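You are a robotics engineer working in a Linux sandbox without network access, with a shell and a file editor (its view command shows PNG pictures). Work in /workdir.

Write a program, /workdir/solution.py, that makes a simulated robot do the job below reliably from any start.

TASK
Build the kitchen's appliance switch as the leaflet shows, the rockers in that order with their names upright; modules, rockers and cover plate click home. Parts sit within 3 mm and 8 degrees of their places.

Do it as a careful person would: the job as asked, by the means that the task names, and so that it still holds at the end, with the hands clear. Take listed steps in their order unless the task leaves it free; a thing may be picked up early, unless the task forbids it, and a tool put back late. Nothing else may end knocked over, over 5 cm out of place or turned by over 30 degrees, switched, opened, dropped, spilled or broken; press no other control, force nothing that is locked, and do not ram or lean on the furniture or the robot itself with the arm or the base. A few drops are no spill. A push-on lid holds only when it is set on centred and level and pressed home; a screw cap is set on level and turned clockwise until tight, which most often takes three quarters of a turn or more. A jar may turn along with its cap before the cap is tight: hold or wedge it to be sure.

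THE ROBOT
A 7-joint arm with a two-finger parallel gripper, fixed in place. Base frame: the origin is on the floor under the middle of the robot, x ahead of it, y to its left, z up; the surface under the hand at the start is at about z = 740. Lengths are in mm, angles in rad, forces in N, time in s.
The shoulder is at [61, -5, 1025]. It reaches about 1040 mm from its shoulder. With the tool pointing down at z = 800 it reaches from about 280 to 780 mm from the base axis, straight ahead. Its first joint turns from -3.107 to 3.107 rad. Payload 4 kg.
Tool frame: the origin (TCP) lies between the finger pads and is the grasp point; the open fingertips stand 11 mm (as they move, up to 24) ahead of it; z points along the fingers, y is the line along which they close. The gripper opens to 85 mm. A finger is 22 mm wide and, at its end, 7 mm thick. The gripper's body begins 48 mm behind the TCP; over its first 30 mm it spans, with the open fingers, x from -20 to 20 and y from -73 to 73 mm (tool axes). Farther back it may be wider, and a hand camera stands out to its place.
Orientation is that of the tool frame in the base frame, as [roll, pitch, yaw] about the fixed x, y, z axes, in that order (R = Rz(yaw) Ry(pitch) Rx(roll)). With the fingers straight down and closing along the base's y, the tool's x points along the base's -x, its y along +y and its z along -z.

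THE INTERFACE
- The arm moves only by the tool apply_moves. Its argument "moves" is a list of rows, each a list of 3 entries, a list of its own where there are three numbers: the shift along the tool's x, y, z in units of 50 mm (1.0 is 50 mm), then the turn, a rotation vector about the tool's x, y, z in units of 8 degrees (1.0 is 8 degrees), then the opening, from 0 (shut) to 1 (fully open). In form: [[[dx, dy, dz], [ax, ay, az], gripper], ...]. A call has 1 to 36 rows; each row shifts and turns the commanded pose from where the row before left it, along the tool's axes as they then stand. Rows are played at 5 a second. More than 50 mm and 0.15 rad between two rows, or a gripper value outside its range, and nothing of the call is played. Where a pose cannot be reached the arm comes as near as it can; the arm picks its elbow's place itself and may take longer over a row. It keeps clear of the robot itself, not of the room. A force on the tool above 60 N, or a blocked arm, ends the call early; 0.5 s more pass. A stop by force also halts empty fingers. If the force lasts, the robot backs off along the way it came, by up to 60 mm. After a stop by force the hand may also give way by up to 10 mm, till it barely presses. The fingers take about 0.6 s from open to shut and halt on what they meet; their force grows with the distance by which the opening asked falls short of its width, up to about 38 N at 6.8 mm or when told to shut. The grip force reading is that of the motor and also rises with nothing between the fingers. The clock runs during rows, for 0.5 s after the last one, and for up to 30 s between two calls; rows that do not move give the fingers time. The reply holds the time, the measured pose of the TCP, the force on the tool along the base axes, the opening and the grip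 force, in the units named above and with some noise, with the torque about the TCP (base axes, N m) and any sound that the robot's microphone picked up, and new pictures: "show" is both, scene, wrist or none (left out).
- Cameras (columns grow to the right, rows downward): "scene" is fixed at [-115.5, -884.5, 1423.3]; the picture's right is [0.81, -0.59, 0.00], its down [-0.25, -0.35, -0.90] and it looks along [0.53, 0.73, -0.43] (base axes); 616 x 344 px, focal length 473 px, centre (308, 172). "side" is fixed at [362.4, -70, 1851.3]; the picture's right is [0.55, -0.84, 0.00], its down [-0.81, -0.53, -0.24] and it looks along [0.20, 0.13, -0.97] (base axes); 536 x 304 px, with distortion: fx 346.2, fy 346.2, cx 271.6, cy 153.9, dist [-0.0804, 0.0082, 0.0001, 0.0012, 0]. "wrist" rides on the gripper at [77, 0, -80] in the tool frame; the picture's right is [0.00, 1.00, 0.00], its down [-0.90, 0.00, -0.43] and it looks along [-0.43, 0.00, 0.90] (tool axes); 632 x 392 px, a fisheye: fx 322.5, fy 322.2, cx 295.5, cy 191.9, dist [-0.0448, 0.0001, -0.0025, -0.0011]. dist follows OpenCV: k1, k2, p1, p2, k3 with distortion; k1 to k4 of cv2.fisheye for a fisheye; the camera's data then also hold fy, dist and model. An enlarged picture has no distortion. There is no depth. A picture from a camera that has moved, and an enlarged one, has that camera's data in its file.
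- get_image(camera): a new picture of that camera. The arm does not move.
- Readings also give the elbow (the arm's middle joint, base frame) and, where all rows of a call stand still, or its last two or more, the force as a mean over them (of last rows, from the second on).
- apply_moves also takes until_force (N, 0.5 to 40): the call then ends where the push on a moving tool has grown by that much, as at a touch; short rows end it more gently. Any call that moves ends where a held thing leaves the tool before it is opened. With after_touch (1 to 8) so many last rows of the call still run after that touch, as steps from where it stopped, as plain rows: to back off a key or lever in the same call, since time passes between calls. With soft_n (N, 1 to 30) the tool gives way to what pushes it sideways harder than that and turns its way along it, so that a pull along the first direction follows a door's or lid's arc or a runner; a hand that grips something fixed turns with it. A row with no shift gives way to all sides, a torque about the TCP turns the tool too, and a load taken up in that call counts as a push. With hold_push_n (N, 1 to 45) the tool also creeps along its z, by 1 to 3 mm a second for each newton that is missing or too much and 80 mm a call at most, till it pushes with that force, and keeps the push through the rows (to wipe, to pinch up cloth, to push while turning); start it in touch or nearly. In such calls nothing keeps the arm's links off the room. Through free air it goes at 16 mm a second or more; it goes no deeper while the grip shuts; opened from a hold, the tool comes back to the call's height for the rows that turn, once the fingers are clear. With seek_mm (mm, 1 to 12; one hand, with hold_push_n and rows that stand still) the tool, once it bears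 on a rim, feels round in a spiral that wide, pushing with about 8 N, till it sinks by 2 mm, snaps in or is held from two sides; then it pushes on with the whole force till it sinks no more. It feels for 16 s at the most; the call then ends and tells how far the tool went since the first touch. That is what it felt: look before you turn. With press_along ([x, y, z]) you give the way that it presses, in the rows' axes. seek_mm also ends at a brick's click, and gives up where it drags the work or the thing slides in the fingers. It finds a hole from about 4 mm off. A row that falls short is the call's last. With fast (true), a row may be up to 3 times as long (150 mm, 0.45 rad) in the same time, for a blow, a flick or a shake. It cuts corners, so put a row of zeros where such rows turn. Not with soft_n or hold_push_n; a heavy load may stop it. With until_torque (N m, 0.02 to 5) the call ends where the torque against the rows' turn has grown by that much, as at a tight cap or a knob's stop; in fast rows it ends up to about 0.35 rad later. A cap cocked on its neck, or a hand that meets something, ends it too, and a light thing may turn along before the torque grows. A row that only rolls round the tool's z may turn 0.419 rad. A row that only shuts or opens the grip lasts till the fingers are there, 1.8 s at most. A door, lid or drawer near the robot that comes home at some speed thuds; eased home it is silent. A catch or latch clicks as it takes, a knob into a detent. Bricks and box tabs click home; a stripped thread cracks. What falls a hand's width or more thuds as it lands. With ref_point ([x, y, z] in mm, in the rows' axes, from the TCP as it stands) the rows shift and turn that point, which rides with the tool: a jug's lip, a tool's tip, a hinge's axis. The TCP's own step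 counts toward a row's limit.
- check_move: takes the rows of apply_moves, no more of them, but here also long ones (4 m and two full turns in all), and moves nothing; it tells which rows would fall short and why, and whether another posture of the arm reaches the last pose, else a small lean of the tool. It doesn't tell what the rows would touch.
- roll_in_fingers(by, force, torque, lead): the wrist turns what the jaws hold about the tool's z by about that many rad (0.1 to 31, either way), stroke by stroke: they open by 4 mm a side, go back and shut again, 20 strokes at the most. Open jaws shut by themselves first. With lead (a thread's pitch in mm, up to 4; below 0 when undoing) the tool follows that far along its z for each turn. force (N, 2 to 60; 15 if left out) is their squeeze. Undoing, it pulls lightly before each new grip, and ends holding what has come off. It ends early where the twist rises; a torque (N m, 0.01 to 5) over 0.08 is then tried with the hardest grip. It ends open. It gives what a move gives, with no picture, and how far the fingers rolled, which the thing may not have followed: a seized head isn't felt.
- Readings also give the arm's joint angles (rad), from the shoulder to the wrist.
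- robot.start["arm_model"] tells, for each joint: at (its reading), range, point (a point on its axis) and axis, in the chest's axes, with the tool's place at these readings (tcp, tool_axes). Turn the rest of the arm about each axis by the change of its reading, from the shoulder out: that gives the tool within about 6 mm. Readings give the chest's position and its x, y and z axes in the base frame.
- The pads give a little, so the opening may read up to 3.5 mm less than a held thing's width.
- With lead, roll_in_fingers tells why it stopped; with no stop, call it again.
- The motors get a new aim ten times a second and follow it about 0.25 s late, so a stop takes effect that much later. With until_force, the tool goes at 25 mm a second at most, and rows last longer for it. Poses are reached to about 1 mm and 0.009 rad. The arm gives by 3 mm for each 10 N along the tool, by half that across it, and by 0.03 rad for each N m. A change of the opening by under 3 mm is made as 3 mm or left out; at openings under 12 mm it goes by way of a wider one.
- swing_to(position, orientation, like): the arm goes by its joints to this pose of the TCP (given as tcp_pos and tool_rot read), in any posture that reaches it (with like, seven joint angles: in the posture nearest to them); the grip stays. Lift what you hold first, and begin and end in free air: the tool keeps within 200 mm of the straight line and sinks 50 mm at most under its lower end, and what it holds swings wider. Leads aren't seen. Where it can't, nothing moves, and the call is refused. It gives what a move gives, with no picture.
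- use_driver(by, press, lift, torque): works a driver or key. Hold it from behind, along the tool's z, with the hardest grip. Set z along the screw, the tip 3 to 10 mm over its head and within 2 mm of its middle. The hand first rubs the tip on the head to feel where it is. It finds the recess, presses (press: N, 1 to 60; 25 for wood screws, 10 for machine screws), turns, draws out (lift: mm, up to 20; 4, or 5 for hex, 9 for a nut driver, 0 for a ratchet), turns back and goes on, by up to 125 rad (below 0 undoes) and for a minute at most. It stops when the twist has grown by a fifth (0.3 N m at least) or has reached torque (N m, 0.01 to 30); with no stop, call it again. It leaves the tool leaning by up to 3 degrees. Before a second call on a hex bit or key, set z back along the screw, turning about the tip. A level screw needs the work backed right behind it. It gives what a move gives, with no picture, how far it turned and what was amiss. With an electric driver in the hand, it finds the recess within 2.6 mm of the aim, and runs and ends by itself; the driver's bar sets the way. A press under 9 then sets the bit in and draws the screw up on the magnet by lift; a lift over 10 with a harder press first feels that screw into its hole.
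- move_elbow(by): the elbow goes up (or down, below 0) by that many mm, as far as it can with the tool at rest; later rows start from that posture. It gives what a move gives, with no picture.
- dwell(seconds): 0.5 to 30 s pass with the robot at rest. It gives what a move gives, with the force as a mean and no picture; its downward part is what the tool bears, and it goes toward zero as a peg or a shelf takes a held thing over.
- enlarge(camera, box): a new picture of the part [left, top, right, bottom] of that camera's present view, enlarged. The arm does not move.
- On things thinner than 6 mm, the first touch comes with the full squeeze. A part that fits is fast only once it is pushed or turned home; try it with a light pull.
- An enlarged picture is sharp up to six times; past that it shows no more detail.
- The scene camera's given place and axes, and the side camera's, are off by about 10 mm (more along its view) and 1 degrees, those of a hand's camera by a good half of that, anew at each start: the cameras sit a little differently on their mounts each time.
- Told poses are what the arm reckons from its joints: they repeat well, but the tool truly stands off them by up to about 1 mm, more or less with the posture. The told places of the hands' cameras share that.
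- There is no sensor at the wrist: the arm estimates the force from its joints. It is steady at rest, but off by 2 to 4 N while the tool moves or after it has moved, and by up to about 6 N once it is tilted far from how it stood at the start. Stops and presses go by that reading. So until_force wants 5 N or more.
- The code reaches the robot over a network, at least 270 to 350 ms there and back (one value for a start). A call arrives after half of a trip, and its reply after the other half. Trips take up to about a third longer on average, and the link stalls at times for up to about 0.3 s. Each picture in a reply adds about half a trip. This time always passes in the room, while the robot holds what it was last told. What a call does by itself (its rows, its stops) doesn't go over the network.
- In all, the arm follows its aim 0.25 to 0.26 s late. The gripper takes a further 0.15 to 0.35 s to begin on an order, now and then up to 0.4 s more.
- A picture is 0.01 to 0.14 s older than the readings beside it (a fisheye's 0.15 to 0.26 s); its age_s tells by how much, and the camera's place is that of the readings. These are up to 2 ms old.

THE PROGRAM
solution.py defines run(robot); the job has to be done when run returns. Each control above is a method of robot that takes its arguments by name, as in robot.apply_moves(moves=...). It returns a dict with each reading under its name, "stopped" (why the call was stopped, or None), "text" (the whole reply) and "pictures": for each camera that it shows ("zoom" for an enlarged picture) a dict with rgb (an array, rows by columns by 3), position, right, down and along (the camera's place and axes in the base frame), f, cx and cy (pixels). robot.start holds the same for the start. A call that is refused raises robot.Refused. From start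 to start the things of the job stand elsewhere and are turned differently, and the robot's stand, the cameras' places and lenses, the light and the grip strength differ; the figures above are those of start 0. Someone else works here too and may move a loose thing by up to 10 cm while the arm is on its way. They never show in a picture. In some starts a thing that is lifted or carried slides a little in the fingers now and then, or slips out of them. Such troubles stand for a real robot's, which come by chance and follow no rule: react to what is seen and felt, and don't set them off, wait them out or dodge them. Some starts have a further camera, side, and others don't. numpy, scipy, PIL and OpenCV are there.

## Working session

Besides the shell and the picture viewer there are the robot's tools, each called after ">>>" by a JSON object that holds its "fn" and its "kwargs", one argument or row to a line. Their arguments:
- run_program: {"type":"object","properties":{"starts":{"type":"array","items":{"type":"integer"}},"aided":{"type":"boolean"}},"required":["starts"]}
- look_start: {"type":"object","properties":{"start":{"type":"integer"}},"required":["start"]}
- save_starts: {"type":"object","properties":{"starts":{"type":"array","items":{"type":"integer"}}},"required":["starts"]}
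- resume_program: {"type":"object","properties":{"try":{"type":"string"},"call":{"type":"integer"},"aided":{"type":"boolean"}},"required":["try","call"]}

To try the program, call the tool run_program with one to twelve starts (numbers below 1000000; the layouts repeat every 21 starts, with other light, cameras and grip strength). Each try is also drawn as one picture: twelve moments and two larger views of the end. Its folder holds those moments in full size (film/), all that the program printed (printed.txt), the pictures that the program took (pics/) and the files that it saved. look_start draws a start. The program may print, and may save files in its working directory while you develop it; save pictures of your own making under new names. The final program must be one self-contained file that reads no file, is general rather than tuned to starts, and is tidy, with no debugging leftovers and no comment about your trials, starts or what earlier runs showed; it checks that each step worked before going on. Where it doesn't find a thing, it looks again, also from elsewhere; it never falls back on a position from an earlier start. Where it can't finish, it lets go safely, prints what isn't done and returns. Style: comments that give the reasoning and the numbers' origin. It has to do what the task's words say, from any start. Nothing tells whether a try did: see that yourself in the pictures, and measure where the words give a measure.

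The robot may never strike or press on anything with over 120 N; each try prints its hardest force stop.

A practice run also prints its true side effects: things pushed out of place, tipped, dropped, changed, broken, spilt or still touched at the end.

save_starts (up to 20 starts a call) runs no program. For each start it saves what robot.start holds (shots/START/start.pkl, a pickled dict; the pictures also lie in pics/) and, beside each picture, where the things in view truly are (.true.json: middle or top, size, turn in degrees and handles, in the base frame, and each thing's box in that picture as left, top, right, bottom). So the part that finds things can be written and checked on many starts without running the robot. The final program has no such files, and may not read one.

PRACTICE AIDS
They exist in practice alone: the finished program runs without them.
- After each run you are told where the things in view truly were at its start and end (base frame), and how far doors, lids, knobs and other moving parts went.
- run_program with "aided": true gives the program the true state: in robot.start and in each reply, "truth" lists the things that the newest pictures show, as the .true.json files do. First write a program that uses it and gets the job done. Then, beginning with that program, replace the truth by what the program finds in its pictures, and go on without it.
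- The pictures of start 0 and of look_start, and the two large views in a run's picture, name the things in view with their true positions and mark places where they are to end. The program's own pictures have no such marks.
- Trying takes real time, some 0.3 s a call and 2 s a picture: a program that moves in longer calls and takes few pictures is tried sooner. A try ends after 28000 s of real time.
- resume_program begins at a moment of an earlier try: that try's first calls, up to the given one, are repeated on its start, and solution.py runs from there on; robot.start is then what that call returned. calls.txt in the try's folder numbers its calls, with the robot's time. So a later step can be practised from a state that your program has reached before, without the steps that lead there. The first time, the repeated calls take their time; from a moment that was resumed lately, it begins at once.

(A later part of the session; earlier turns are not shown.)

```bash
cd /workdir; ls runs/003_start0 runs/003_start0/pics; cat runs/003_start0/calls.txt | cut -c1-150 | head -40; head -c 3500 runs/003_start0/printed.txt; cat runs/003_start0/pics/*zoom*.json | head -c 1500
```

```text
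runs/003_start0:
calls.txt
film
film.png
pics
printed.txt
solution.py

runs/003_start0/pics:
000_scene.json
000_scene.png
000_side.json
000_side.png
000_wrist.json
000_wrist.png
001_zoom.json
001_zoom.png
002_zoom.json
002_zoom.png
004_wrist.json
004_wrist.png
006_zoom.json
006_zoom.png
007_zoom.json
007_zoom.png
008_zoom.json
008_zoom.png
009_zoom.json
009_zoom.png
011_wrist.json
011_wrist.png
013_zoom.json
013_zoom.png
015_wrist.json
015_wrist.png
016_zoom.json
016_zoom.png
019_wrist.json
019_wrist.png
020_zoom.json
020_zoom.png
022_wrist.json
022_wrist.png
024_zoom.json
024_zoom.png
026_wrist.json
026_wrist.png
027_zoom.json
027_zoom.png
030_wrist.json
030_wrist.png
031_zoom.json
031_zoom.png
033_wrist.json
033_wrist.png
035_zoom.json
035_zoom.png
1 0.2 s enlarge
2 0.7 s enlarge
3 1.8 s apply_moves
4 5.2 s apply_moves
5 5.7 s enlarge
6 6.2 s enlarge
7 6.7 s enlarge
8 7.1 s enlarge
9 8.3 s apply_moves
10 10.7 s apply_moves
11 11.2 s enlarge
12 12.5 s apply_moves
13 15.0 s apply_moves
14 15.4 s enlarge
15 16.6 s apply_moves
16 19.3 s apply_moves
17 19.8 s enlarge
18 21.1 s apply_moves
19 23.9 s apply_moves
20 24.4 s enlarge
21 25.6 s apply_moves
22 27.6 s apply_moves
23 28.2 s enlarge
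24 29.4 s apply_moves
25 32.2 s apply_moves
26 32.6 s enlarge
27 33.9 s apply_moves
28 36.3 s apply_moves
29 36.8 s enlarge
[{'name': 'grid frame', 'centre': [480.0, 233.0, 744.0], 'size': [168.0, 50.0, 8.0], 'yaw': -173.0, 'tilt': 0, 'foot_top_z': [740.0, 748.0]}, {'name': 'switch module', 'centre': [573.0, 418.0, 752.0], 'size': [24.0, 42.0, 40.0], 'yaw': -108.0, 'tilt': 86, 'foot_top_z': [738.0, 765.0]}, {'name': 'switch module', 'centre': [878.0, 377.0, 752.0], 'size': [24.0, 42.0, 40.0], 'yaw': -47.0, 'tilt': 86, 'foot_top_z': [738.0, 765.0]}, {'name': 'switch module', 'centre': [653.0, 314.0, 752.0], 'size': [24.0, 42.0, 40.0], 'yaw': -33.0, 'tilt': 86, 'foot_top_z': [738.0, 765.0]}, {'name': 'switch module', 'centre': [748.0, 223.0, 752.0], 'size': [24.0, 42.0, 40.0], 'yaw': -82.0, 'tilt': 86, 'foot_top_z': [738.0, 765.0]}, {'name': 'switch module', 'centre': [714.0, 570.0, 752.0], 'size': [24.0, 42.0, 40.0], 'yaw': -51.0, 'tilt': 86, 'foot_top_z': [738.0, 765.0]}, {'name': 'red hob rocker', 'centre': [598.0, -104.0, 746.0], 'size': [23.0, 30.0, 12.0], 'yaw': 101.0, 'tilt': 0, 'foot_top_z': [740.0, 752.0]}, {'name': 'orange oven rocker', 'centre': [555.0, 52.0, 746.0], 'size': [23.0, 30.0, 12.0], 'yaw': 160.0, 'tilt': 0, 'foot_top_z': [740.0, 752.0]}, {'name': 'blue fridge rocker', 'centre': [681.0, -341.0, 746.0], 'size': [23.0, 30.0, 12.0], 'yaw': -13.0, 'tilt': 0, 'foot_top_z': [740.0, 752.0]}, {'name': 'green washer rocker', 'centre': [480.0, 13.0, 746.0], 'size': [23.0, 30.0, 12.0], 'yaw': 112.0, 'tilt': 0, 'foot_top_z': [740.0, 752.0]}, {'name': 'yellow hood rocker', 'centre': [795.0, 103.0, 746.0], 'size': [23.0, 30.0, 12.0], 'yaw': -156.0, 'tilt': 0, 'foot_top_z': [740.0, 752.0]}, {'name': 'steel cover plate', 'centre': [623.0, -169.0, 750.0], 'size': [176.0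, 58.0, 20.0], 'yaw': 2.0, 'tilt': 0, 'foot_top_z': [740.0, 760.0]}]
2.37 times; it has an f, cx and cy of its own
time_s: 5.2
tcp_pos: [766.3, 59.9, 1028.1]
tool_rot: [-3.14, 0.518, -3.14]
ft_force: [2.3, -0.4, -1.0]
mean force: [1.77, -0.19, -0.51]
moment: [-0.09, 0.33, 0.08]
finger_gap: 85.1
finger_force: 0.1
joint angles: [-0.096, 0.672, -0.407, 1.14, 0.431, 0.883, 2.786]
elbow: [318.1, -31.0, 1356.0]
joints allow a turn about the tool's z of: [6.283, -0.524]
chest position: [0.1, 0.1, 1024.8]
chest axes: [[1.0, 0.0, 0.0], [0.0, 1.0, 0.0], [0.0, 0.0, 1.0]]
time_s: 10.7
tcp_pos: [659.2, 100.2, 870.4]
tool_rot: [3.138, -0.181, -3.142]
ft_force: [1.8, 1.0, -3.6]
mean force: [0.9, 0.22, -2.55]
moment: [-0.26, 0.56, -0.07]
finger_gap: 85.1
finger_force: 0.1
joint angles: [0.014, 1.049, -0.421, 0.782, 0.312, 1.538, 2.836]
elbow: [424.1, -0.9, 1237.1]
joints allow a turn about the tool's z of: [6.283, -0.349]
chest position: [0.1, 0.1, 1024.8]
chest axes: [[1.0, 0.0, 0.0], [0.0, 1.0, 0.0], [0.0, 0.0, 1.0]]
time_s: 15.0
tcp_pos: [489.1, 233.4, 845.9]
tool_rot: [-3.136, -0.183, 3.14]
ft_force: [2.4, -0.2, -2.1]
mean force: [1.93, -0.26, -2.13]
moment: [-0.07, 0.53, -0.28]
finger_gap: 85.1
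finger_force: 0.1
joint angles: [0.197, 0.798, -0.447, 1.442, 0.248, 1.133, 2.466]
elbow: [354.0, 53.0, 1320.9]
joints allow a turn about the tool's z of: [6.283, -1.222]
chest position: [0.1, 0.1, 1024.8]
chest axes: [[1.0, 0.0, 0.0], [0.0, 1.0, 0.0], [0.0, 0.0, 1.0]]
time_s: 19.3
tcp_pos: [590.2, 417.9, 823.9]
tool_rot: [3.14, -0.183, 3.14]
ft_force: [0.3, 1.7, -0.8]
mean force: [1.03, -0.01, -1.05]
moment: [-0.49, 0.31, -0.06]
finger_gap: 85.1
finger_force: 0.0
joint angles: [0.571, 1.323, -0.4, 0.284, 0.269, 1.696, 2.454]
elbow: [406.0, 214.9, 1129.8]
joints allow a turn about the tool's z of: [5.585, -0.52{"position": [-115.5, -884.5, 1423.3], "right": [0.8101, -0.5863, 0.0], "down": [-0.2522, -0.3485, -0.9028], "along": [0.5293, 0.7313, -0.4301], "f": 1121.1, "cx": 71.9, "cy": 242.0, "age_s": 0.082}{"position": [362.4, -70.0, 1851.3], "right": [0.5481, -0.8364, 0.0], "down": [-0.811, -0.5314, -0.2447], "along": [0.2047, 0.1341, -0.9696], "f": 786.9, "cx": 113.5, "cy": 360.6, "age_s": 0.1}{"position": [659.9, 60.2, 1059.5], "right": [-0.0016, 1.0, -0.0003], "down": [0.5711, 0.0012, 0.8209], "along": [0.8209, 0.0011, -0.5711], "f": 647.4, "cx": 621.7, "cy": 554.1, "age_s": 0.222}{"position": [659.9, 60.2, 1059.6], "right": [-0.0016, 1.0, -0.0002], "down": [0.5711, 0.0011, 0.8209], "along": [0.8209, 0.0011, -0.5711], "f": 690.1, "cx": 621.4, "cy": 158.3, "age_s": 0.245}{"position": [659.9, 60.2, 1059.5], "right": [-0.0016, 1.0, -0.0002], "down": [0.5712, 0.0011, 0.8209], "along": [0.8209, 0.0011, -0.5712], "f": 584.5, "cx": 31.4, "cy": 536.8, "age_s": 0.226}{"position": [659.9, 60.2, 1059.5], "right": [-0.0016, 1.0, -0.0002], "down": [0.5712, 0.0011, 0.8208], "along": [0.8208, 0.0012, -0.5712], "f": 624.3, "cx": 32.2, "cy": 169.7, "age_s": 0.23}{"position": [598.0, 99.9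, 963.3], "right": [-0.0004, 1.0, 0.0034], "down": [0.9655, -0.0005, 0.2605], "along": [0.2605, 0.0034, -0.9655], "f": 531.4, "cx": 317.0, "cy": 309.4, "age_s": 0.235}{"position": [428.5, 234.1, 938.7], "right": [0.0005, 1.0, -0.0053], "down": [0.9662, 0.0009, 0.2577], "along": [0.2577, -0.0052, -0.9662], "f": 500
```

View /workdir/runs/003_start0/film.png

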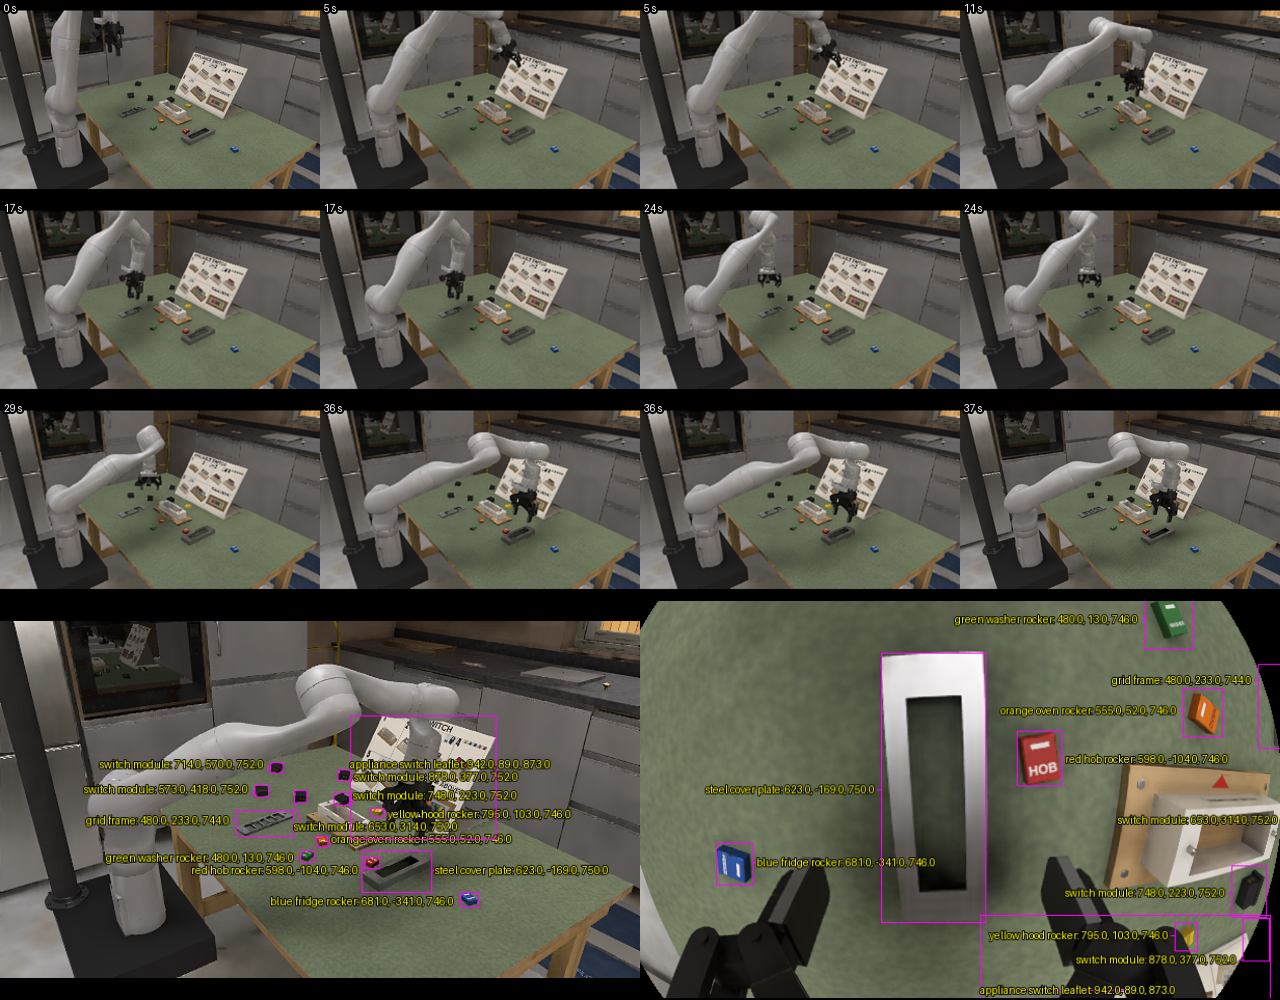

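```bash
cd /workdir; cat > dev/mont.py <<'E'
import sys,cv2,numpy as np
def mont(files,out,cols=2,h=None,rot=False):
    ims=[cv2.imread(f) if isinstance(f,str) else f for f in files]
    if rot: ims=[i[::-1,::-1] for i in ims]
    if h: ims=[cv2.resize(i,(int(i.shape[1]*h/i.shape[0]),h),interpolation=cv2.INTER_CUBIC) for i in ims]
    W=max(i.shape[1] for i in ims);H=max(i.shape[0] for i in ims)
    rows=(len(ims)+cols-1)//cols
    M=np.zeros((rows*H,cols*W,3),np.uint8)
    for k,i in enumerate(ims):
        M[k//cols*H:k//cols*H+i.shape[0],k%cols*W:k%cols*W+i.shape[1]]=i
        if isinstance(files[k],str): cv2.putText(M,files[k].split('/')[-1][:-4],(k%cols*W+3,k//cols*H+14),0,0.5,(0,255,255),1)
    cv2.imwrite(out,M)
if __name__=='__main__':
    mont(sys.argv[4:],sys.argv[1],int(sys.argv[2]),abs(int(sys.argv[3])) or None,int(sys.argv[3])<0)
E
P=runs/003_start0/pics; python3 dev/mont.py dev/a.png 2 -600 $P/009_zoom.png $P/007_zoom.png $P/008_zoom.png $P/006_zoom.png; python3 dev/mont.py dev/b.png 3 0 $P/001_zoom.png $P/013_zoom.png $P/016_zoom.png $P/020_zoom.png $P/024_zoom.png $P/027_zoom.png $P/031_zoom.png $P/035_zoom.png $P/004_wrist.png; file $P/*zoom.png
```

```text
bash: file: command not found
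```

View /workdir/dev/a.png

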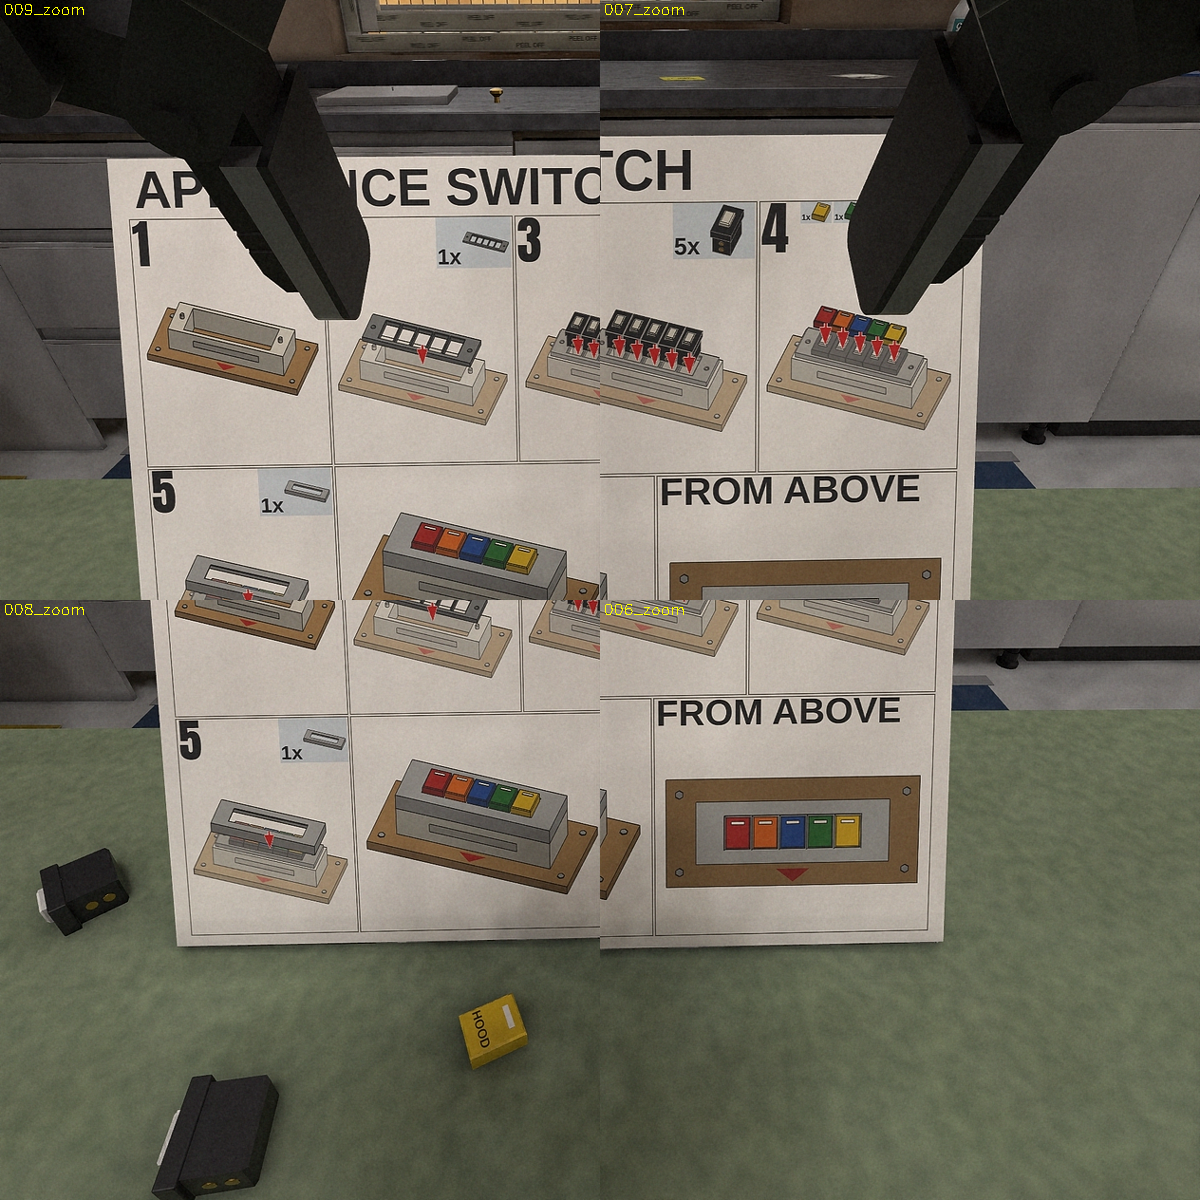

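View /workdir/dev/b.png

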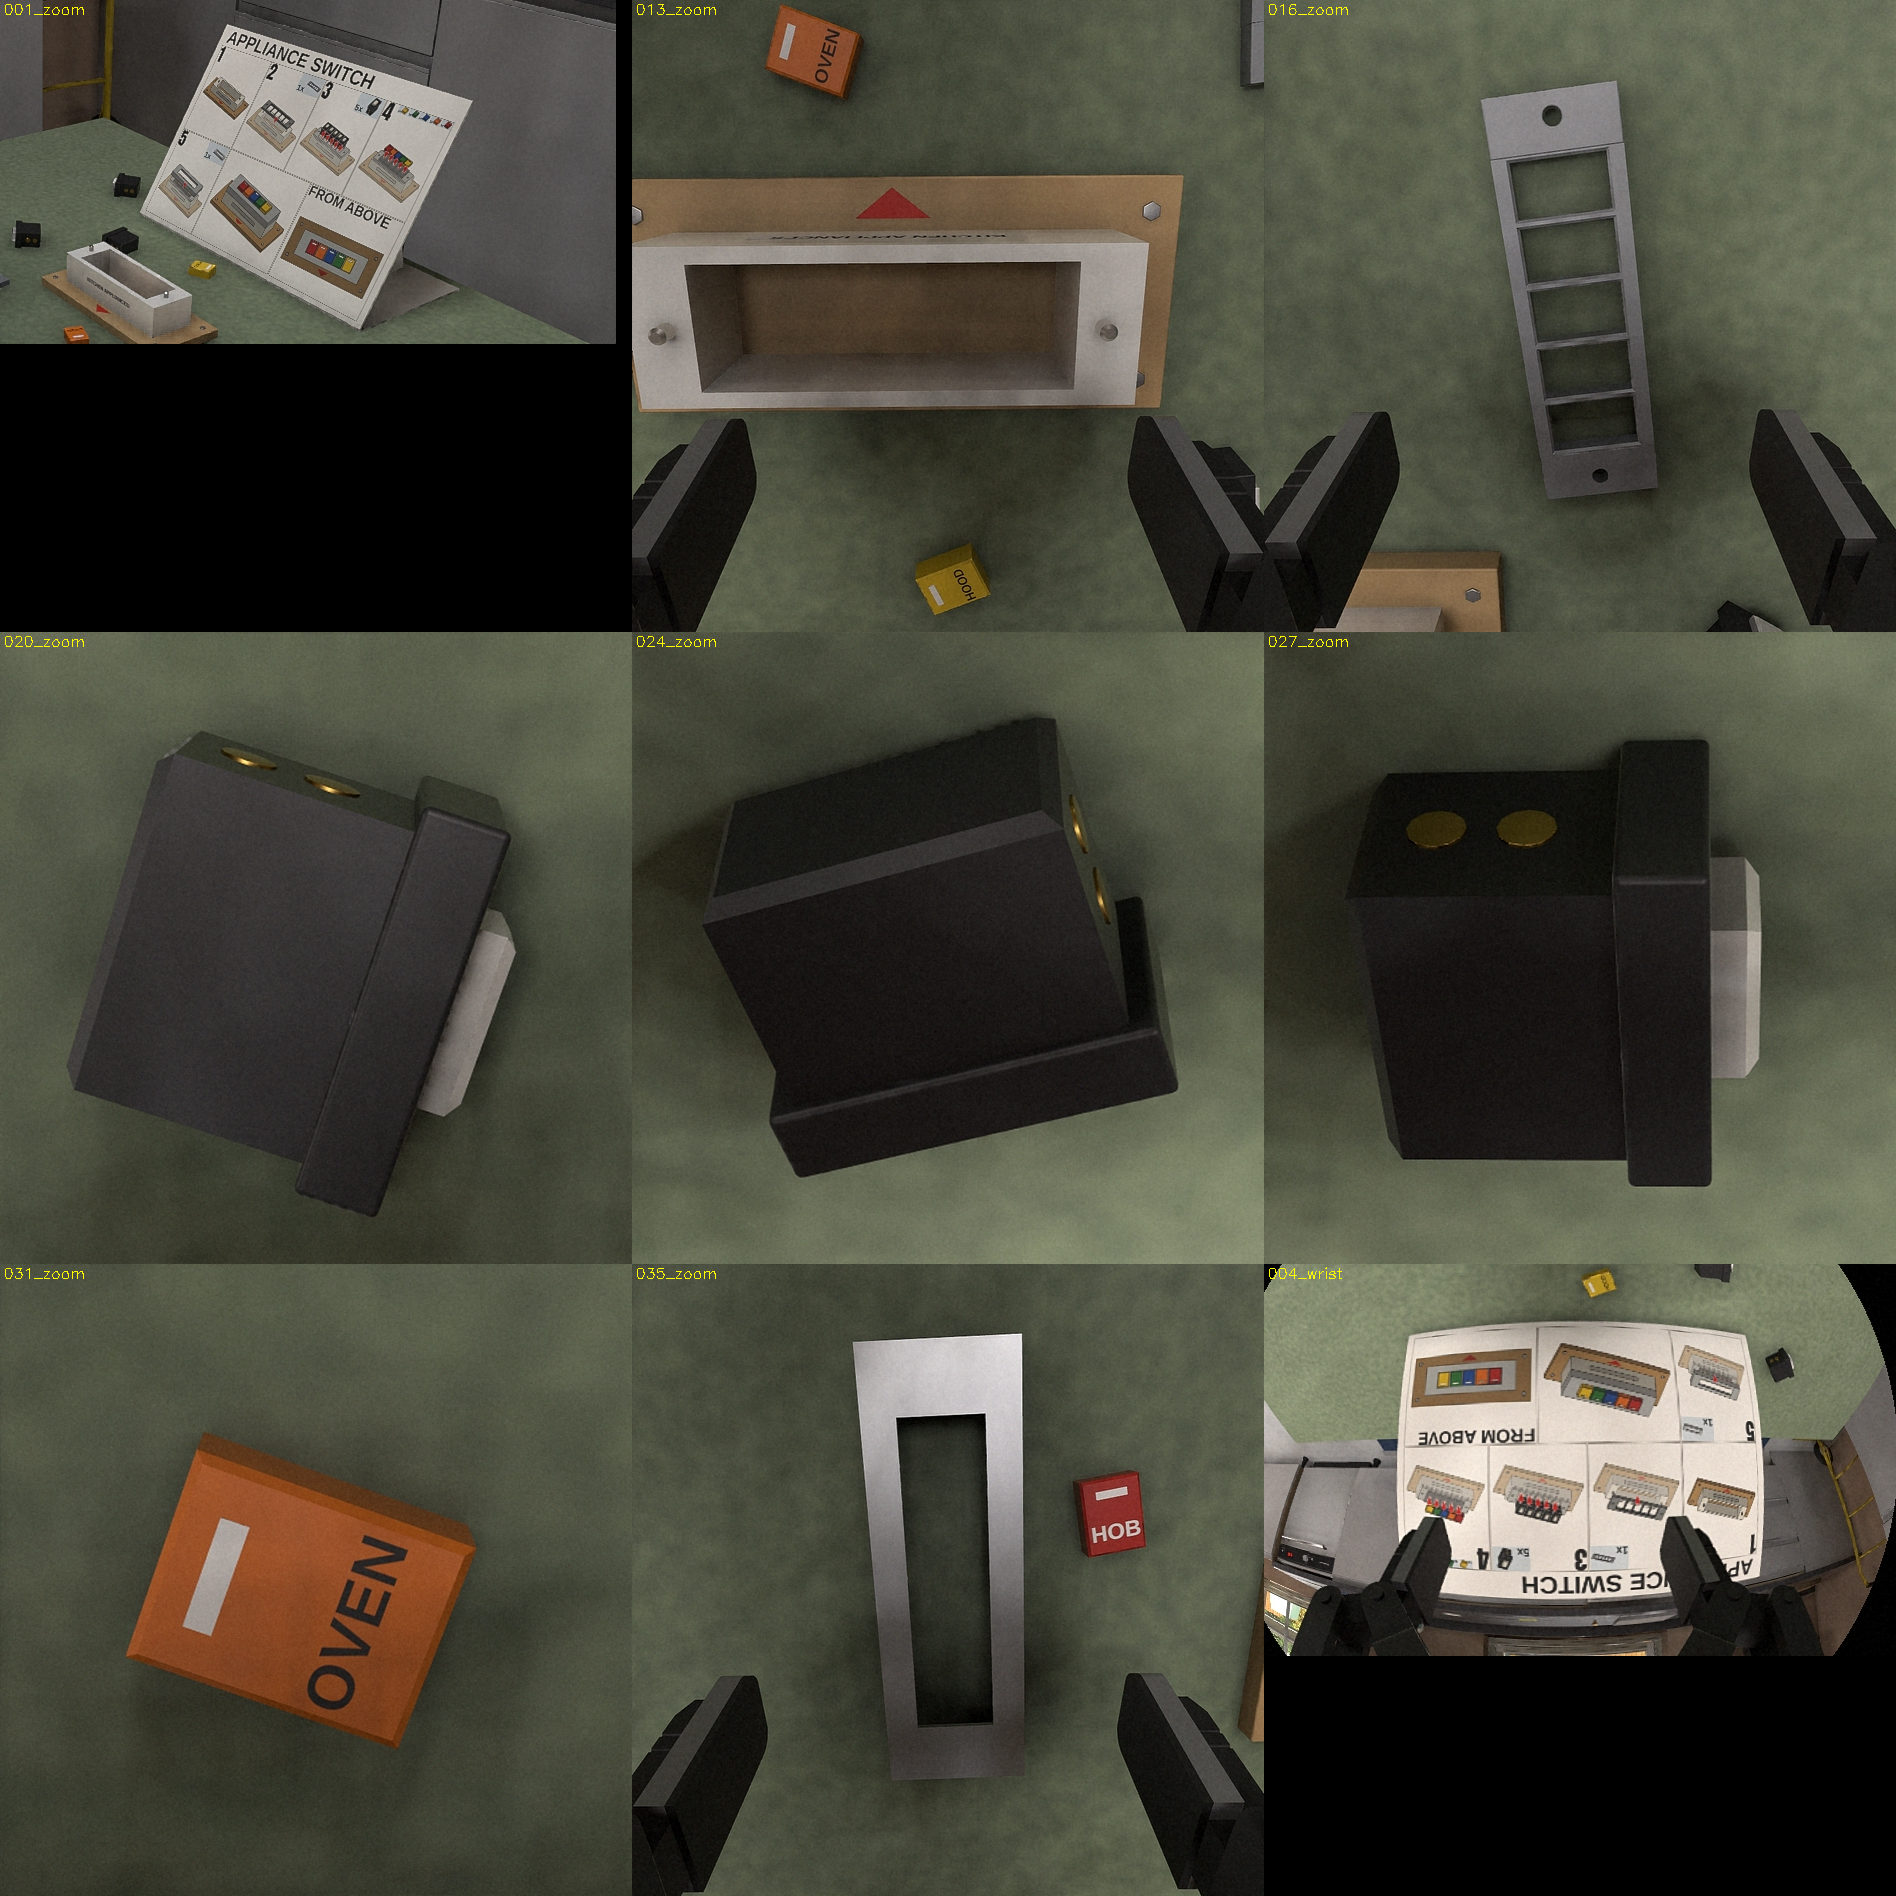

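```bash
cd /workdir
cat > dev/exp0.py <<'E'
import numpy as np, pickle
from scipy.spatial.transform import Rotation as Rot
LOG=[]
class A:
    def __init__(s,robot):
        s.r=robot; s.last=robot.start; s.g=1.0
        s.cp,s.cR=s.pose()
    def pose(s): return np.array(s.last['tcp_pos']),Rot.from_euler('xyz',s.last['tool_rot']).as_matrix()
    def call(s,name,tag='',**k):
        r=getattr(s.r,name)(**k)
        if 'tcp_pos' in r: s.last=r
        LOG.append((tag,name,k,{a:b for a,b in r.items()},s.cp.copy(),s.cR.copy()))
        return r
    def rows(s,p,R,g,step=40,base=None):
        p0,R0=base or s.pose()
        rv=Rot.from_matrix(R0.T@R).as_rotvec()
        n=int(max(np.ceil(np.linalg.norm(np.array(p)-p0)/step),np.ceil(np.linalg.norm(rv)/0.14),1))
        rows=[];Rc=R0
        for i in range(n):
            rows.append([list(Rc.T@(np.array(p)-p0)/n/50),list(rv/n/np.radians(8)),g]);Rc=Rc@Rot.from_rotvec(rv/n).as_matrix()
        return rows
    def go(s,p,R,g=None,tag='',step=40,still=2,**k):
        if g is not None: s.g=g
        rows=s.rows(p,R,s.g,step)+[[[0,0,0],[0,0,0],s.g]]*still
        s.cp,s.cR=np.array(p,float),R
        r=s.call('apply_moves',tag,moves=rows,**k)
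        q,Q=s.pose()
        print(tag,'err',np.round(q-p,1),np.round(Rot.from_matrix(Q@R.T).as_rotvec(),4),r['joint angles'],r['stopped'],'F',r['ft_force'],'gap',r['finger_gap'],r['finger_force'],r.get('sound'))
        return r
    def zoom(s,box,tag='',camera='wrist'):
        return s.call('enlarge',tag,camera=camera,box=[int(b) for b in box])
    def look(s,target,dist,az,el,half=None,tag='',roll=0):
        el=np.radians(el);az=np.radians(az)
        d=-np.array([np.cos(el)*np.cos(az),np.cos(el)*np.sin(az),np.sin(el)])
        right=np.array([np.sin(az),-np.cos(az),0]); down=np.cross(d,right)
        C=np.array([right,down,d]).T@Rot.from_euler('z',roll,degrees=True).as_matrix()
        Ct=np.array([[0,1,0],[-0.9029,0,-0.4298],[-0.4298,0,0.9029]]).T
        R=C@Ct.T
        p=np.array(target)-d*dist-R@np.array([77,0,-80])
        s.go(p,R,tag=tag)
        if half: s.zoom([295-half,192-half,295+half,192+half],tag)
def down(yaw): return Rot.from_euler('xyz',[np.pi,0,np.radians(yaw)]).as_matrix()
def save(): pickle.dump(LOG,open('log.pkl','wb'))
E
cat dev/exp0.py > solution.py; cat >> solution.py <<'E'
def run(robot):
    a=A(robot)
    for i in range(3): a.go(*a.pose(),tag='still')
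    r=a.call('check_move',moves=[[[-8,0,4],[0,0,0],1]]);print(r)
    B=[655,75,775]
    for az,el,roll in [(180,65,0),(180,40,0),(135,65,0),(90,65,0),(110,40,0),(180,90,0),(225,65,0),(270,65,0),(250,45,0)]:
        a.look(B,260,az,el,135,'box',roll)
    a.look([655,150,785],150,200,40,50,'pin')
    a.look([655,150,785],150,250,75,50,'pin')
    F=[480,233,745]
    for az,el in [(270,65),(180,80),(180,45),(120,65)]:
        a.look(F,200,az,el,140,'frame')
    a.look([420,226,745],150,180,70,70,'frame')
    a.look([420,226,745],150,120,50,70,'frame')
    C=[623,-169,750]
    a.go([550,50,950],down(180))
    for az,el in [(180,75),(90,65),(130,40),(180,45)]:
        a.look(C,220,az,el,140,'cover')
    for az,el in [(180,80),(110,50),(220,45)]:
        a.look([555,52,746],170,az,el,45,'rocker')
    a.go([550,300,950],down(180))
    for az,el in [(270,85),(270,50),(190,35),(320,50)]:
        a.look([573,418,752],170,az,el,60,'module')
    a.go([500,100,950],down(180))
    for g in [1,0.8,0.6,0.45,0.3,0.15,0]:
        a.go([500,-300,900],down(180),g,still=6,tag='fingers')
        a.zoom([140,170,450,391],'fingers')
    save()
E
```

```text
(no output)
```

>>> {"fn": "run_program", "kwargs": {
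  "starts": [0]
}}

```text
start 0: the program ran to its end; ended at 119 s after 77 calls; force stops 0; side effects: none; picture: runs/004_start0/film.png
truly, at the start (base frame, mm): grid frame middle [480.0, 233.0, 744.0], turned -173.0 degrees; switch module middle [573.0, 418.0, 752.0], turned -108.0 degrees; switch module middle [878.0, 377.0, 752.0], turned -47.0 degrees; switch module middle [653.0, 314.0, 752.0], turned -33.0 degrees; switch module middle [748.0, 223.0, 752.0], turned -82.0 degrees; switch module middle [714.0, 570.0, 752.0], turned -51.0 degrees; red hob rocker middle [598.0, -104.0, 746.0], turned 101.0 degrees; orange oven rocker middle [555.0, 52.0, 746.0], turned 160.0 degrees; blue fridge rocker middle [681.0, -341.0, 746.0], turned -13.0 degrees; green washer rocker middle [480.0, 13.0, 746.0], turned 112.0 degrees; yellow hood rocker middle [795.0, 103.0, 746.0], turned -156.0 degrees; steel cover plate middle [623.0, -169.0, 750.0], turned 2.0 degrees
truly, at the end (base frame, mm): grid frame middle [480.0, 233.0, 744.0], turned -173.0 degrees; switch module middle [573.0, 418.0, 752.0], turned -108.0 degrees; switch module middle [878.0, 377.0, 752.0], turned -47.0 degrees; switch module middle [653.0, 314.0, 752.0], turned -33.0 degrees; switch module middle [748.0, 223.0, 752.0], turned -82.0 degrees; switch module middle [714.0, 570.0, 752.0], turned -51.0 degrees; red hob rocker middle [598.0, -104.0, 746.0], turned 101.0 degrees; orange oven rocker middle [555.0, 52.0, 746.0], turned 160.0 degrees; blue fridge rocker middle [681.0, -341.0, 746.0], turned -13.0 degrees; green washer rocker middle [480.0, 13.0, 746.0], turned 112.0 degrees; yellow hood rocker middle [795.0, 103.0, 746.0], turned -156.0 degrees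; steel cover plate middle [623.0, -169.0, 750.0], turned 2.0 degrees
 err [-0.5 -0.2  0.1] [-0.0006 -0.0049  0.0002] [-1.138, 1.234, -1.559, 1.815, 1.47, 1.213, 2.431] None F [2.6, -1.3, 0.5] gap 85.1 0.1 None
rocker err [ 0.4 -0.2 -0.1] [-0.0015  0.0023 -0.0032] [-0.386, 1.328, -1.377, 1.168, 1.087, 1.693, 2.388] None F [2.5, -0.8, -2.2] gap 85.1 0.1 None
rocker err [ 0.9 -0.1 -0.2] [0.0003 0.0017 0.0017] [-0.319, 1.042, -1.134, 1.667, 1.22, 1.328, 0.75] None F [2.1, 0.7, 2.0] gap 85.1 0.0 None
rocker err [-0.8  0.5  0.4] [-0.002  -0.0029  0.0013] [-0.834, 1.201, -1.438, 1.97, 1.422, 1.0, 2.707] None F [1.7, -0.3, -0.9] gap 85.1 0.1 None
 err [ 0.4  0.  -0.3] [-0.0016 -0.002  -0.0016] [0.075, 1.019, -1.283, 1.119, 0.958, 1.583, 2.025] None F [0.5, -0.9, -0.4] gap 85.1 0.0 None
module err [ -9.3 -60.7  53. ] [ 0.1161 -0.1134 -0.6346] [0.504, 1.372, -1.566, 0.508, 1.52, 1.962, 3.058] None F [1.8, -2.0, -1.1] gap 85.1 0.0 None
module err [ -8.  -15.2  39.4] [-0.3892  0.069  -0.5345] [0.417, 1.44, -1.805, 0.707, 1.689, 1.96, 3.058] None F [0.5, 0.9, 1.5] gap 85.1 0.1 None
module err [-0.5  1.3  0.1] [ 0.005  -0.0005 -0.0022] [0.227, 1.468, -1.595, 1.595, 1.983, 1.627, 1.508] None F [1.1, 0.0, -0.4] gap 85.1 0.1 None
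module err [-20.9   1.6  -2.8] [ 0.1487 -0.0406 -1.0793] [0.017, 1.485, -1.67, 1.422, 1.614, 1.314, 3.056] None F [-1.1, -0.2, -0.1] gap 85.1 0.0 None
 err [-0.5  0.   0.3] [ 0.0036  0.002  -0.0004] [-0.49, 1.14, -1.756, 1.609, 1.124, 1.721, 1.946] None F [1.6, 0.3, 0.4] gap 85.1 0.1 None
fingers err [ 0.9 -0.6  0.9] [-0.0046 -0.      0.0016] [-1.171, 1.316, -1.749, 1.382, 1.354, 1.789, 2.887] None F [0.9, -0.5, -2.3] gap 85.1 0.0 None
fingers err [ 0.1  0.3 -0.3] [-0.0046 -0.      0.0016] [-1.173, 1.318, -1.749, 1.388, 1.353, 1.787, 2.882] None F [0.7, -0.8, -2.2] gap 68.0 0.2 None
fingers err [-0.1 -0.2  1. ] [ 0.0056 -0.     -0.0036] [-1.175, 1.318, -1.751, 1.381, 1.346, 1.789, 2.885] None F [2.6, -0.8, -2.7] gap 51.3 0.1 None
fingers err [ 0.  -0.2 -0.1] [ 0.0056 -0.     -0.0056] [-1.176, 1.319, -1.749, 1.382, 1.347, 1.787, 2.883] None F [0.8, 0.5, -1.4] gap 38.0 0.1 None
fingers err [ 0.   0.  -0.1] [-0.0076 -0.002   0.0056] [-1.176, 1.316, -1.747, 1.393, 1.353, 1.784, 2.883] None F [2.7, 0.5, -2.1] gap 25.1 0.0 None
fingers err [ 0.  -0.1 -0.1] [-0.0016  0.005   0.0046] [-1.171, 1.316, -1.744, 1.381, 1.349, 1.789, 2.89] None F [1.4, -0.4, -2.2] gap 13.3 0.0 None
fingers err [ 0.  -0.1  0. ] [ 0.0046 -0.     -0.0036] [-1.176, 1.318, -1.747, 1.382, 1.346, 1.785, 2.885] None F [0.5, 0.0, -1.2] gap 0.0 28.8 None
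```

```bash
cd /workdir; head -42 runs/004_start0/printed.txt | cut -c1-330; ls runs/004_start0 runs/004_start0/pics | grep -v json | tr '\n' ' '
```

```text
still err [0. 0. 0.] [0. 0. 0.] [0.154, 0.223, -0.562, 1.442, 0.119, 1.511, 2.431] None F [0.0, 0.0, 0.0] gap 85.1 0.1 None
still err [0. 0. 0.] [0. 0. 0.] [0.154, 0.223, -0.562, 1.442, 0.119, 1.511, 2.431] None F [0.0, -0.1, 0.0] gap 85.1 0.1 None
still err [0. 0. 0.] [0. 0. 0.] [0.154, 0.223, -0.562, 1.442, 0.119, 1.511, 2.431] None F [0.0, -0.1, 0.0] gap 85.1 0.0 None
{'stopped': None, 'text': 'would fall short: row 1 (row 1: joint 4 at its end (1 is at the shoulder); short by 61.0 mm and 0.0 rad; no clear posture reaches the last pose from here; it does with the tool turned by [0.367, -0.367, 0.0] rad about the base axes)', 'would fall short': 'row 1 (row 1: joint 4 at its end (1 is at the s
box err [ 0.  -0.2 -0.2] [-0.0006 -0.0029  0.0016] [-0.082, 0.747, -0.424, 1.201, 0.298, 1.26, 2.81] None F [0.2, 0.4, 0.2] gap 85.1 0.1 None
box err [-0.2  0.4  0.9] [-0.0014  0.0024 -0.0013] [-0.15, 0.447, -0.468, 1.974, 0.742, 0.443, 2.278] None F [1.1, -0.5, -2.2] gap 85.1 0.2 None
box err [-0.4  0.2 -0.6] [ 0.0054  0.0003 -0.0012] [-0.045, 0.778, -0.436, 1.141, 0.302, 1.285, 1.991] None F [0.6, 1.1, -1.9] gap 85.1 0.1 None
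box err [0.4 0.3 0.1] [-0.005   0.0046  0.0032] [0.068, 0.817, -0.248, 1.014, 0.182, 1.332, 1.29] None F [-0.4, 1.8, -1.1] gap 85.1 0.0 None
box err [ 0.3 -0.1 -0. ] [ 0.0027 -0.0064 -0.0027] [0.44, 0.817, -0.124, 1.187, 0.539, 1.265, 1.189] None F [2.6, 0.9, -1.9] gap 85.1 0.1 None
box err [-15.5  20.4  -6.9] [-0.1154 -0.1699 -0.2516] [0.124, 1.241, -0.283, 0.155, 0.244, 2.025, 2.691] None F [1.3, 0.7, -1.9] gap 85.1 0.0 None
box err [0.6 1.3 0.6] [-0.0051  0.0076 -0.0348] [-0.333, 1.417, -2.009, 1.136, 1.611, 2.049, 3.063] None F [1.5, 1.0, -1.8] gap 85.1 0.1 None
box err [-23.6  11.4   0.6] [-0.0079  0.0052 -0.8202] [-0.333, 1.417, -2.007, 1.138, 1.609, 2.049, 3.061] None F [2.3, 0.3, -0.7] gap 85.1 0.0 None
box err [ 4.3 56.5 20.1] [-0.2968  0.1878 -0.4584] [-0.344, 1.421, -2.011, 1.164, 1.609, 2.04, 3.058] None F [1.0, 1.0, -0.4] gap 85.1 0.1 None
pin err [-0.2  0.1  0.3] [0.0005 0.0027 0.0002] [-0.44, 1.525, -1.792, 1.7, 1.833, 1.518, 2.246] None F [-0.2, 0.2, -1.2] gap 85.1 0.1 None
pin err [-8.1 -9.1  1.2] [ 0.1625 -0.1614 -0.3042] [-0.197, 1.456, -1.737, 1.182, 1.593, 1.737, 3.065] None F [1.1, 0.3, -0.9] gap 85.1 0.0 None
frame err [150.4 -54.1  -6.5] [ 0.0259 -0.0761 -0.5819] [-0.209, 1.47, -1.766, 1.285, 1.597, 1.754, 3.054] None F [1.0, 1.4, -0.4] gap 85.1 0.1 None
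frame err [ 0.1 -0.3  1.4] [0.0006 0.0023 0.0014] [-0.115, 1.339, -1.536, 1.297, 1.084, 1.702, 1.941] None F [1.4, -0.7, -2.3] gap 85.1 0.1 None
frame err [-0.2  0.4 -0.1] [ 0.0006 -0.0009 -0.0034] [-0.11, 1.121, -1.473, 2.08, 1.539, 1.401, 1.168] None F [2.5, -0.6, 0.0] gap 85.1 0.0 None
frame err [-0.1  0.1  0. ] [-0.0005  0.005   0.0036] [-0.157, 1.175, -1.45, 1.644, 1.169, 1.428, 0.665] None F [0.8, 0.5, -0.5] gap 85.1 0.0 None
frame err [-0.5 -0.1 -0.4] [-0.0016  0.0038 -0.0014] [-0.187, 1.354, -1.539, 1.738, 1.262, 1.508, 1.606] None F [1.4, 0.6, -1.1] gap 85.1 0.1 None
frame err [ 0.6  0.5 -0.2] [-0.0004 -0.0076  0.0003] [0.04, 1.145, -1.304, 1.857, 1.3, 1.461, 0.3] None F [-0.5, 0.1, -1.4] gap 85.1 0.0 None
 err [-0.5 -0.5 -0.5] [-0.0016  0.004   0.0016] [-0.532, 1.199, -1.768, 1.459, 1.211, 1.798, 2.138] None F [0.6, -0.5, -1.9] gap 85.1 0.1 None
cover err [-0.1 -0.3 -0.8] [ 0.0016  0.0025 -0.0009] [-0.63, 1.326, -1.511, 0.874, 1.297, 1.859, 2.882] None F [0.7, -1.3, -0.8] gap 85.1 0.1 None
cover err [ 0.4 -0.1  0.9] [ 0.0021 -0.0056  0.0022] [-0.773, 1.22, -1.424, 1.206, 1.185, 1.555, 1.166] None F [1.3, 0.8, -0.5] gap 85.1 0.1 None
cover err [ 0.3  1.3 -0.7] [ 0.0024  0.0039 -0.0006] [-0.763, 1.112, -1.363, 1.813, 1.574, 1.405, 1.232] None F [0.3, -0.3, -1.1] gap 85.1 0.2 None
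cover err [-0.5 -0.2  0.1] [-0.0006 -0.0049  0.0002] [-1.138, 1.234, -1.559, 1.815, 1.47, 1.213, 2.431] None F [2.6, -1.3, 0.5] gap 85.1 0.1 None
rocker err [ 0.4 -0.2 -0.1] [-0.0015  0.0023 -0.0032] [-0.386, 1.328, -1.377, 1.168, 1.087, 1.693, 2.388] None F [2.5, -0.8, -2.2] gap 85.1 0.1 None
rocker err [ 0.9 -0.1 -0.2] [0.0003 0.0017 0.0017] [-0.319, 1.042, -1.134, 1.667, 1.22, 1.328, 0.75] None F [2.1, 0.7, 2.0] gap 85.1 0.0 None
rocker err [-0.8  0.5  0.4] [-0.002  -0.0029  0.0013] [-0.834, 1.201, -1.438, 1.97, 1.422, 1.0, 2.707] None F [1.7, -0.3, -0.9] gap 85.1 0.1 None
 err [ 0.4  0.  -0.3] [-0.0016 -0.002  -0.0016] [0.075, 1.019, -1.283, 1.119, 0.958, 1.583, 2.025] None F [0.5, -0.9, -0.4] gap 85.1 0.0 None
module err [ -9.3 -60.7  53. ] [ 0.1161 -0.1134 -0.6346] [0.504, 1.372, -1.566, 0.508, 1.52, 1.962, 3.058] None F [1.8, -2.0, -1.1] gap 85.1 0.0 None
module err [ -8.  -15.2  39.4] [-0.3892  0.069  -0.5345] [0.417, 1.44, -1.805, 0.707, 1.689, 1.96, 3.058] None F [0.5, 0.9, 1.5] gap 85.1 0.1 None
module err [-0.5  1.3  0.1] [ 0.005  -0.0005 -0.0022] [0.227, 1.468, -1.595, 1.595, 1.983, 1.627, 1.508] None F [1.1, 0.0, -0.4] gap 85.1 0.1 None
module err [-20.9   1.6  -2.8] [ 0.1487 -0.0406 -1.0793] [0.017, 1.485, -1.67, 1.422, 1.614, 1.314, 3.056] None F [-1.1, -0.2, -0.1] gap 85.1 0.0 None
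 err [-0.5  0.   0.3] [ 0.0036  0.002  -0.0004] [-0.49, 1.14, -1.756, 1.609, 1.124, 1.721, 1.946] None F [1.6, 0.3, 0.4] gap 85.1 0.1 None
fingers err [ 0.9 -0.6  0.9] [-0.0046 -0.      0.0016] [-1.171, 1.316, -1.749, 1.382, 1.354, 1.789, 2.887] None F [0.9, -0.5, -2.3] gap 85.1 0.0 None
fingers err [ 0.1  0.3 -0.3] [-0.0046 -0.      0.0016] [-1.173, 1.318, -1.749, 1.388, 1.353, 1.787, 2.882] None F [0.7, -0.8, -2.2] gap 68.0 0.2 None
fingers err [-0.1 -0.2  1. ] [ 0.0056 -0.     -0.0036] [-1.175, 1.318, -1.751, 1.381, 1.346, 1.789, 2.885] None F [2.6, -0.8, -2.7] gap 51.3 0.1 None
fingers err [ 0.  -0.2 -0.1] [ 0.0056 -0.     -0.0056] [-1.176, 1.319, -1.749, 1.382, 1.347, 1.787, 2.883] None F [0.8, 0.5, -1.4] gap 38.0 0.1 None
fingers err [ 0.   0.  -0.1] [-0.0076 -0.002   0.0056] [-1.176, 1.316, -1.747, 1.393, 1.353, 1.784, 2.883] None F [2.7, 0.5, -2.1] gap 25.1 0.0 None
fingers err [ 0.  -0.1 -0.1] [-0.0016  0.005   0.0046] [-1.171, 1.316, -1.744, 1.381, 1.349, 1.789, 2.89] None F [1.4, -0.4, -2.2] gap 13.3 0.0 None
fingers err [ 0.  -0.1  0. ] [ 0.0046 -0.     -0.0036] [-1.176, 1.318, -1.747, 1.382, 1.346, 1.785, 2.885] None F [0.5, 0.0, -1.2] gap 0.0 28.8 None
runs/004_start0: calls.txt film film.png log.pkl pics printed.txt solution.py  runs/004_start0/pics: 000_scene.png 000_side.png 000_wrist.png 007_zoom.png 009_zoom.png 012_zoom.png 014_zoom.png 017_zoom.png 019_zoom.png 022_zoom.png 024_zoom.png 026_zoom.png 029_zoom.png 031_zoom.png 033_zoom.png 036_zoom.png 038_zoom.png 041_zoom.png 043_zoom.png 046_zoom.png 050_zoom.png 052_zoom.png 055_zoom.png 057_zoom.png 060_zoom.png 062_zoom.png 065_zoom.png 069_zoom.png 071_zoom.png 074_zoom.png 076_zoom.png 080_zoom.png 083_zoom.png 085_zoom.png 087_zoom.png 090_zoom.png 092_zoom.png 095_zoom.png 
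```

```bash
cd /workdir; P=runs/004_start0/pics; python3 dev/mont.py dev/a.png 4 470 $P/009_zoom.png $P/014_zoom.png $P/017_zoom.png $P/029_zoom.png $P/031_zoom.png $P/038_zoom.png $P/043_zoom.png $P/046_zoom.png $P/052_zoom.png $P/055_zoom.png $P/062_zoom.png $P/069_zoom.png $P/074_zoom.png $P/080_zoom.png $P/087_zoom.png $P/095_zoom.png
```

```text
(no output)
```

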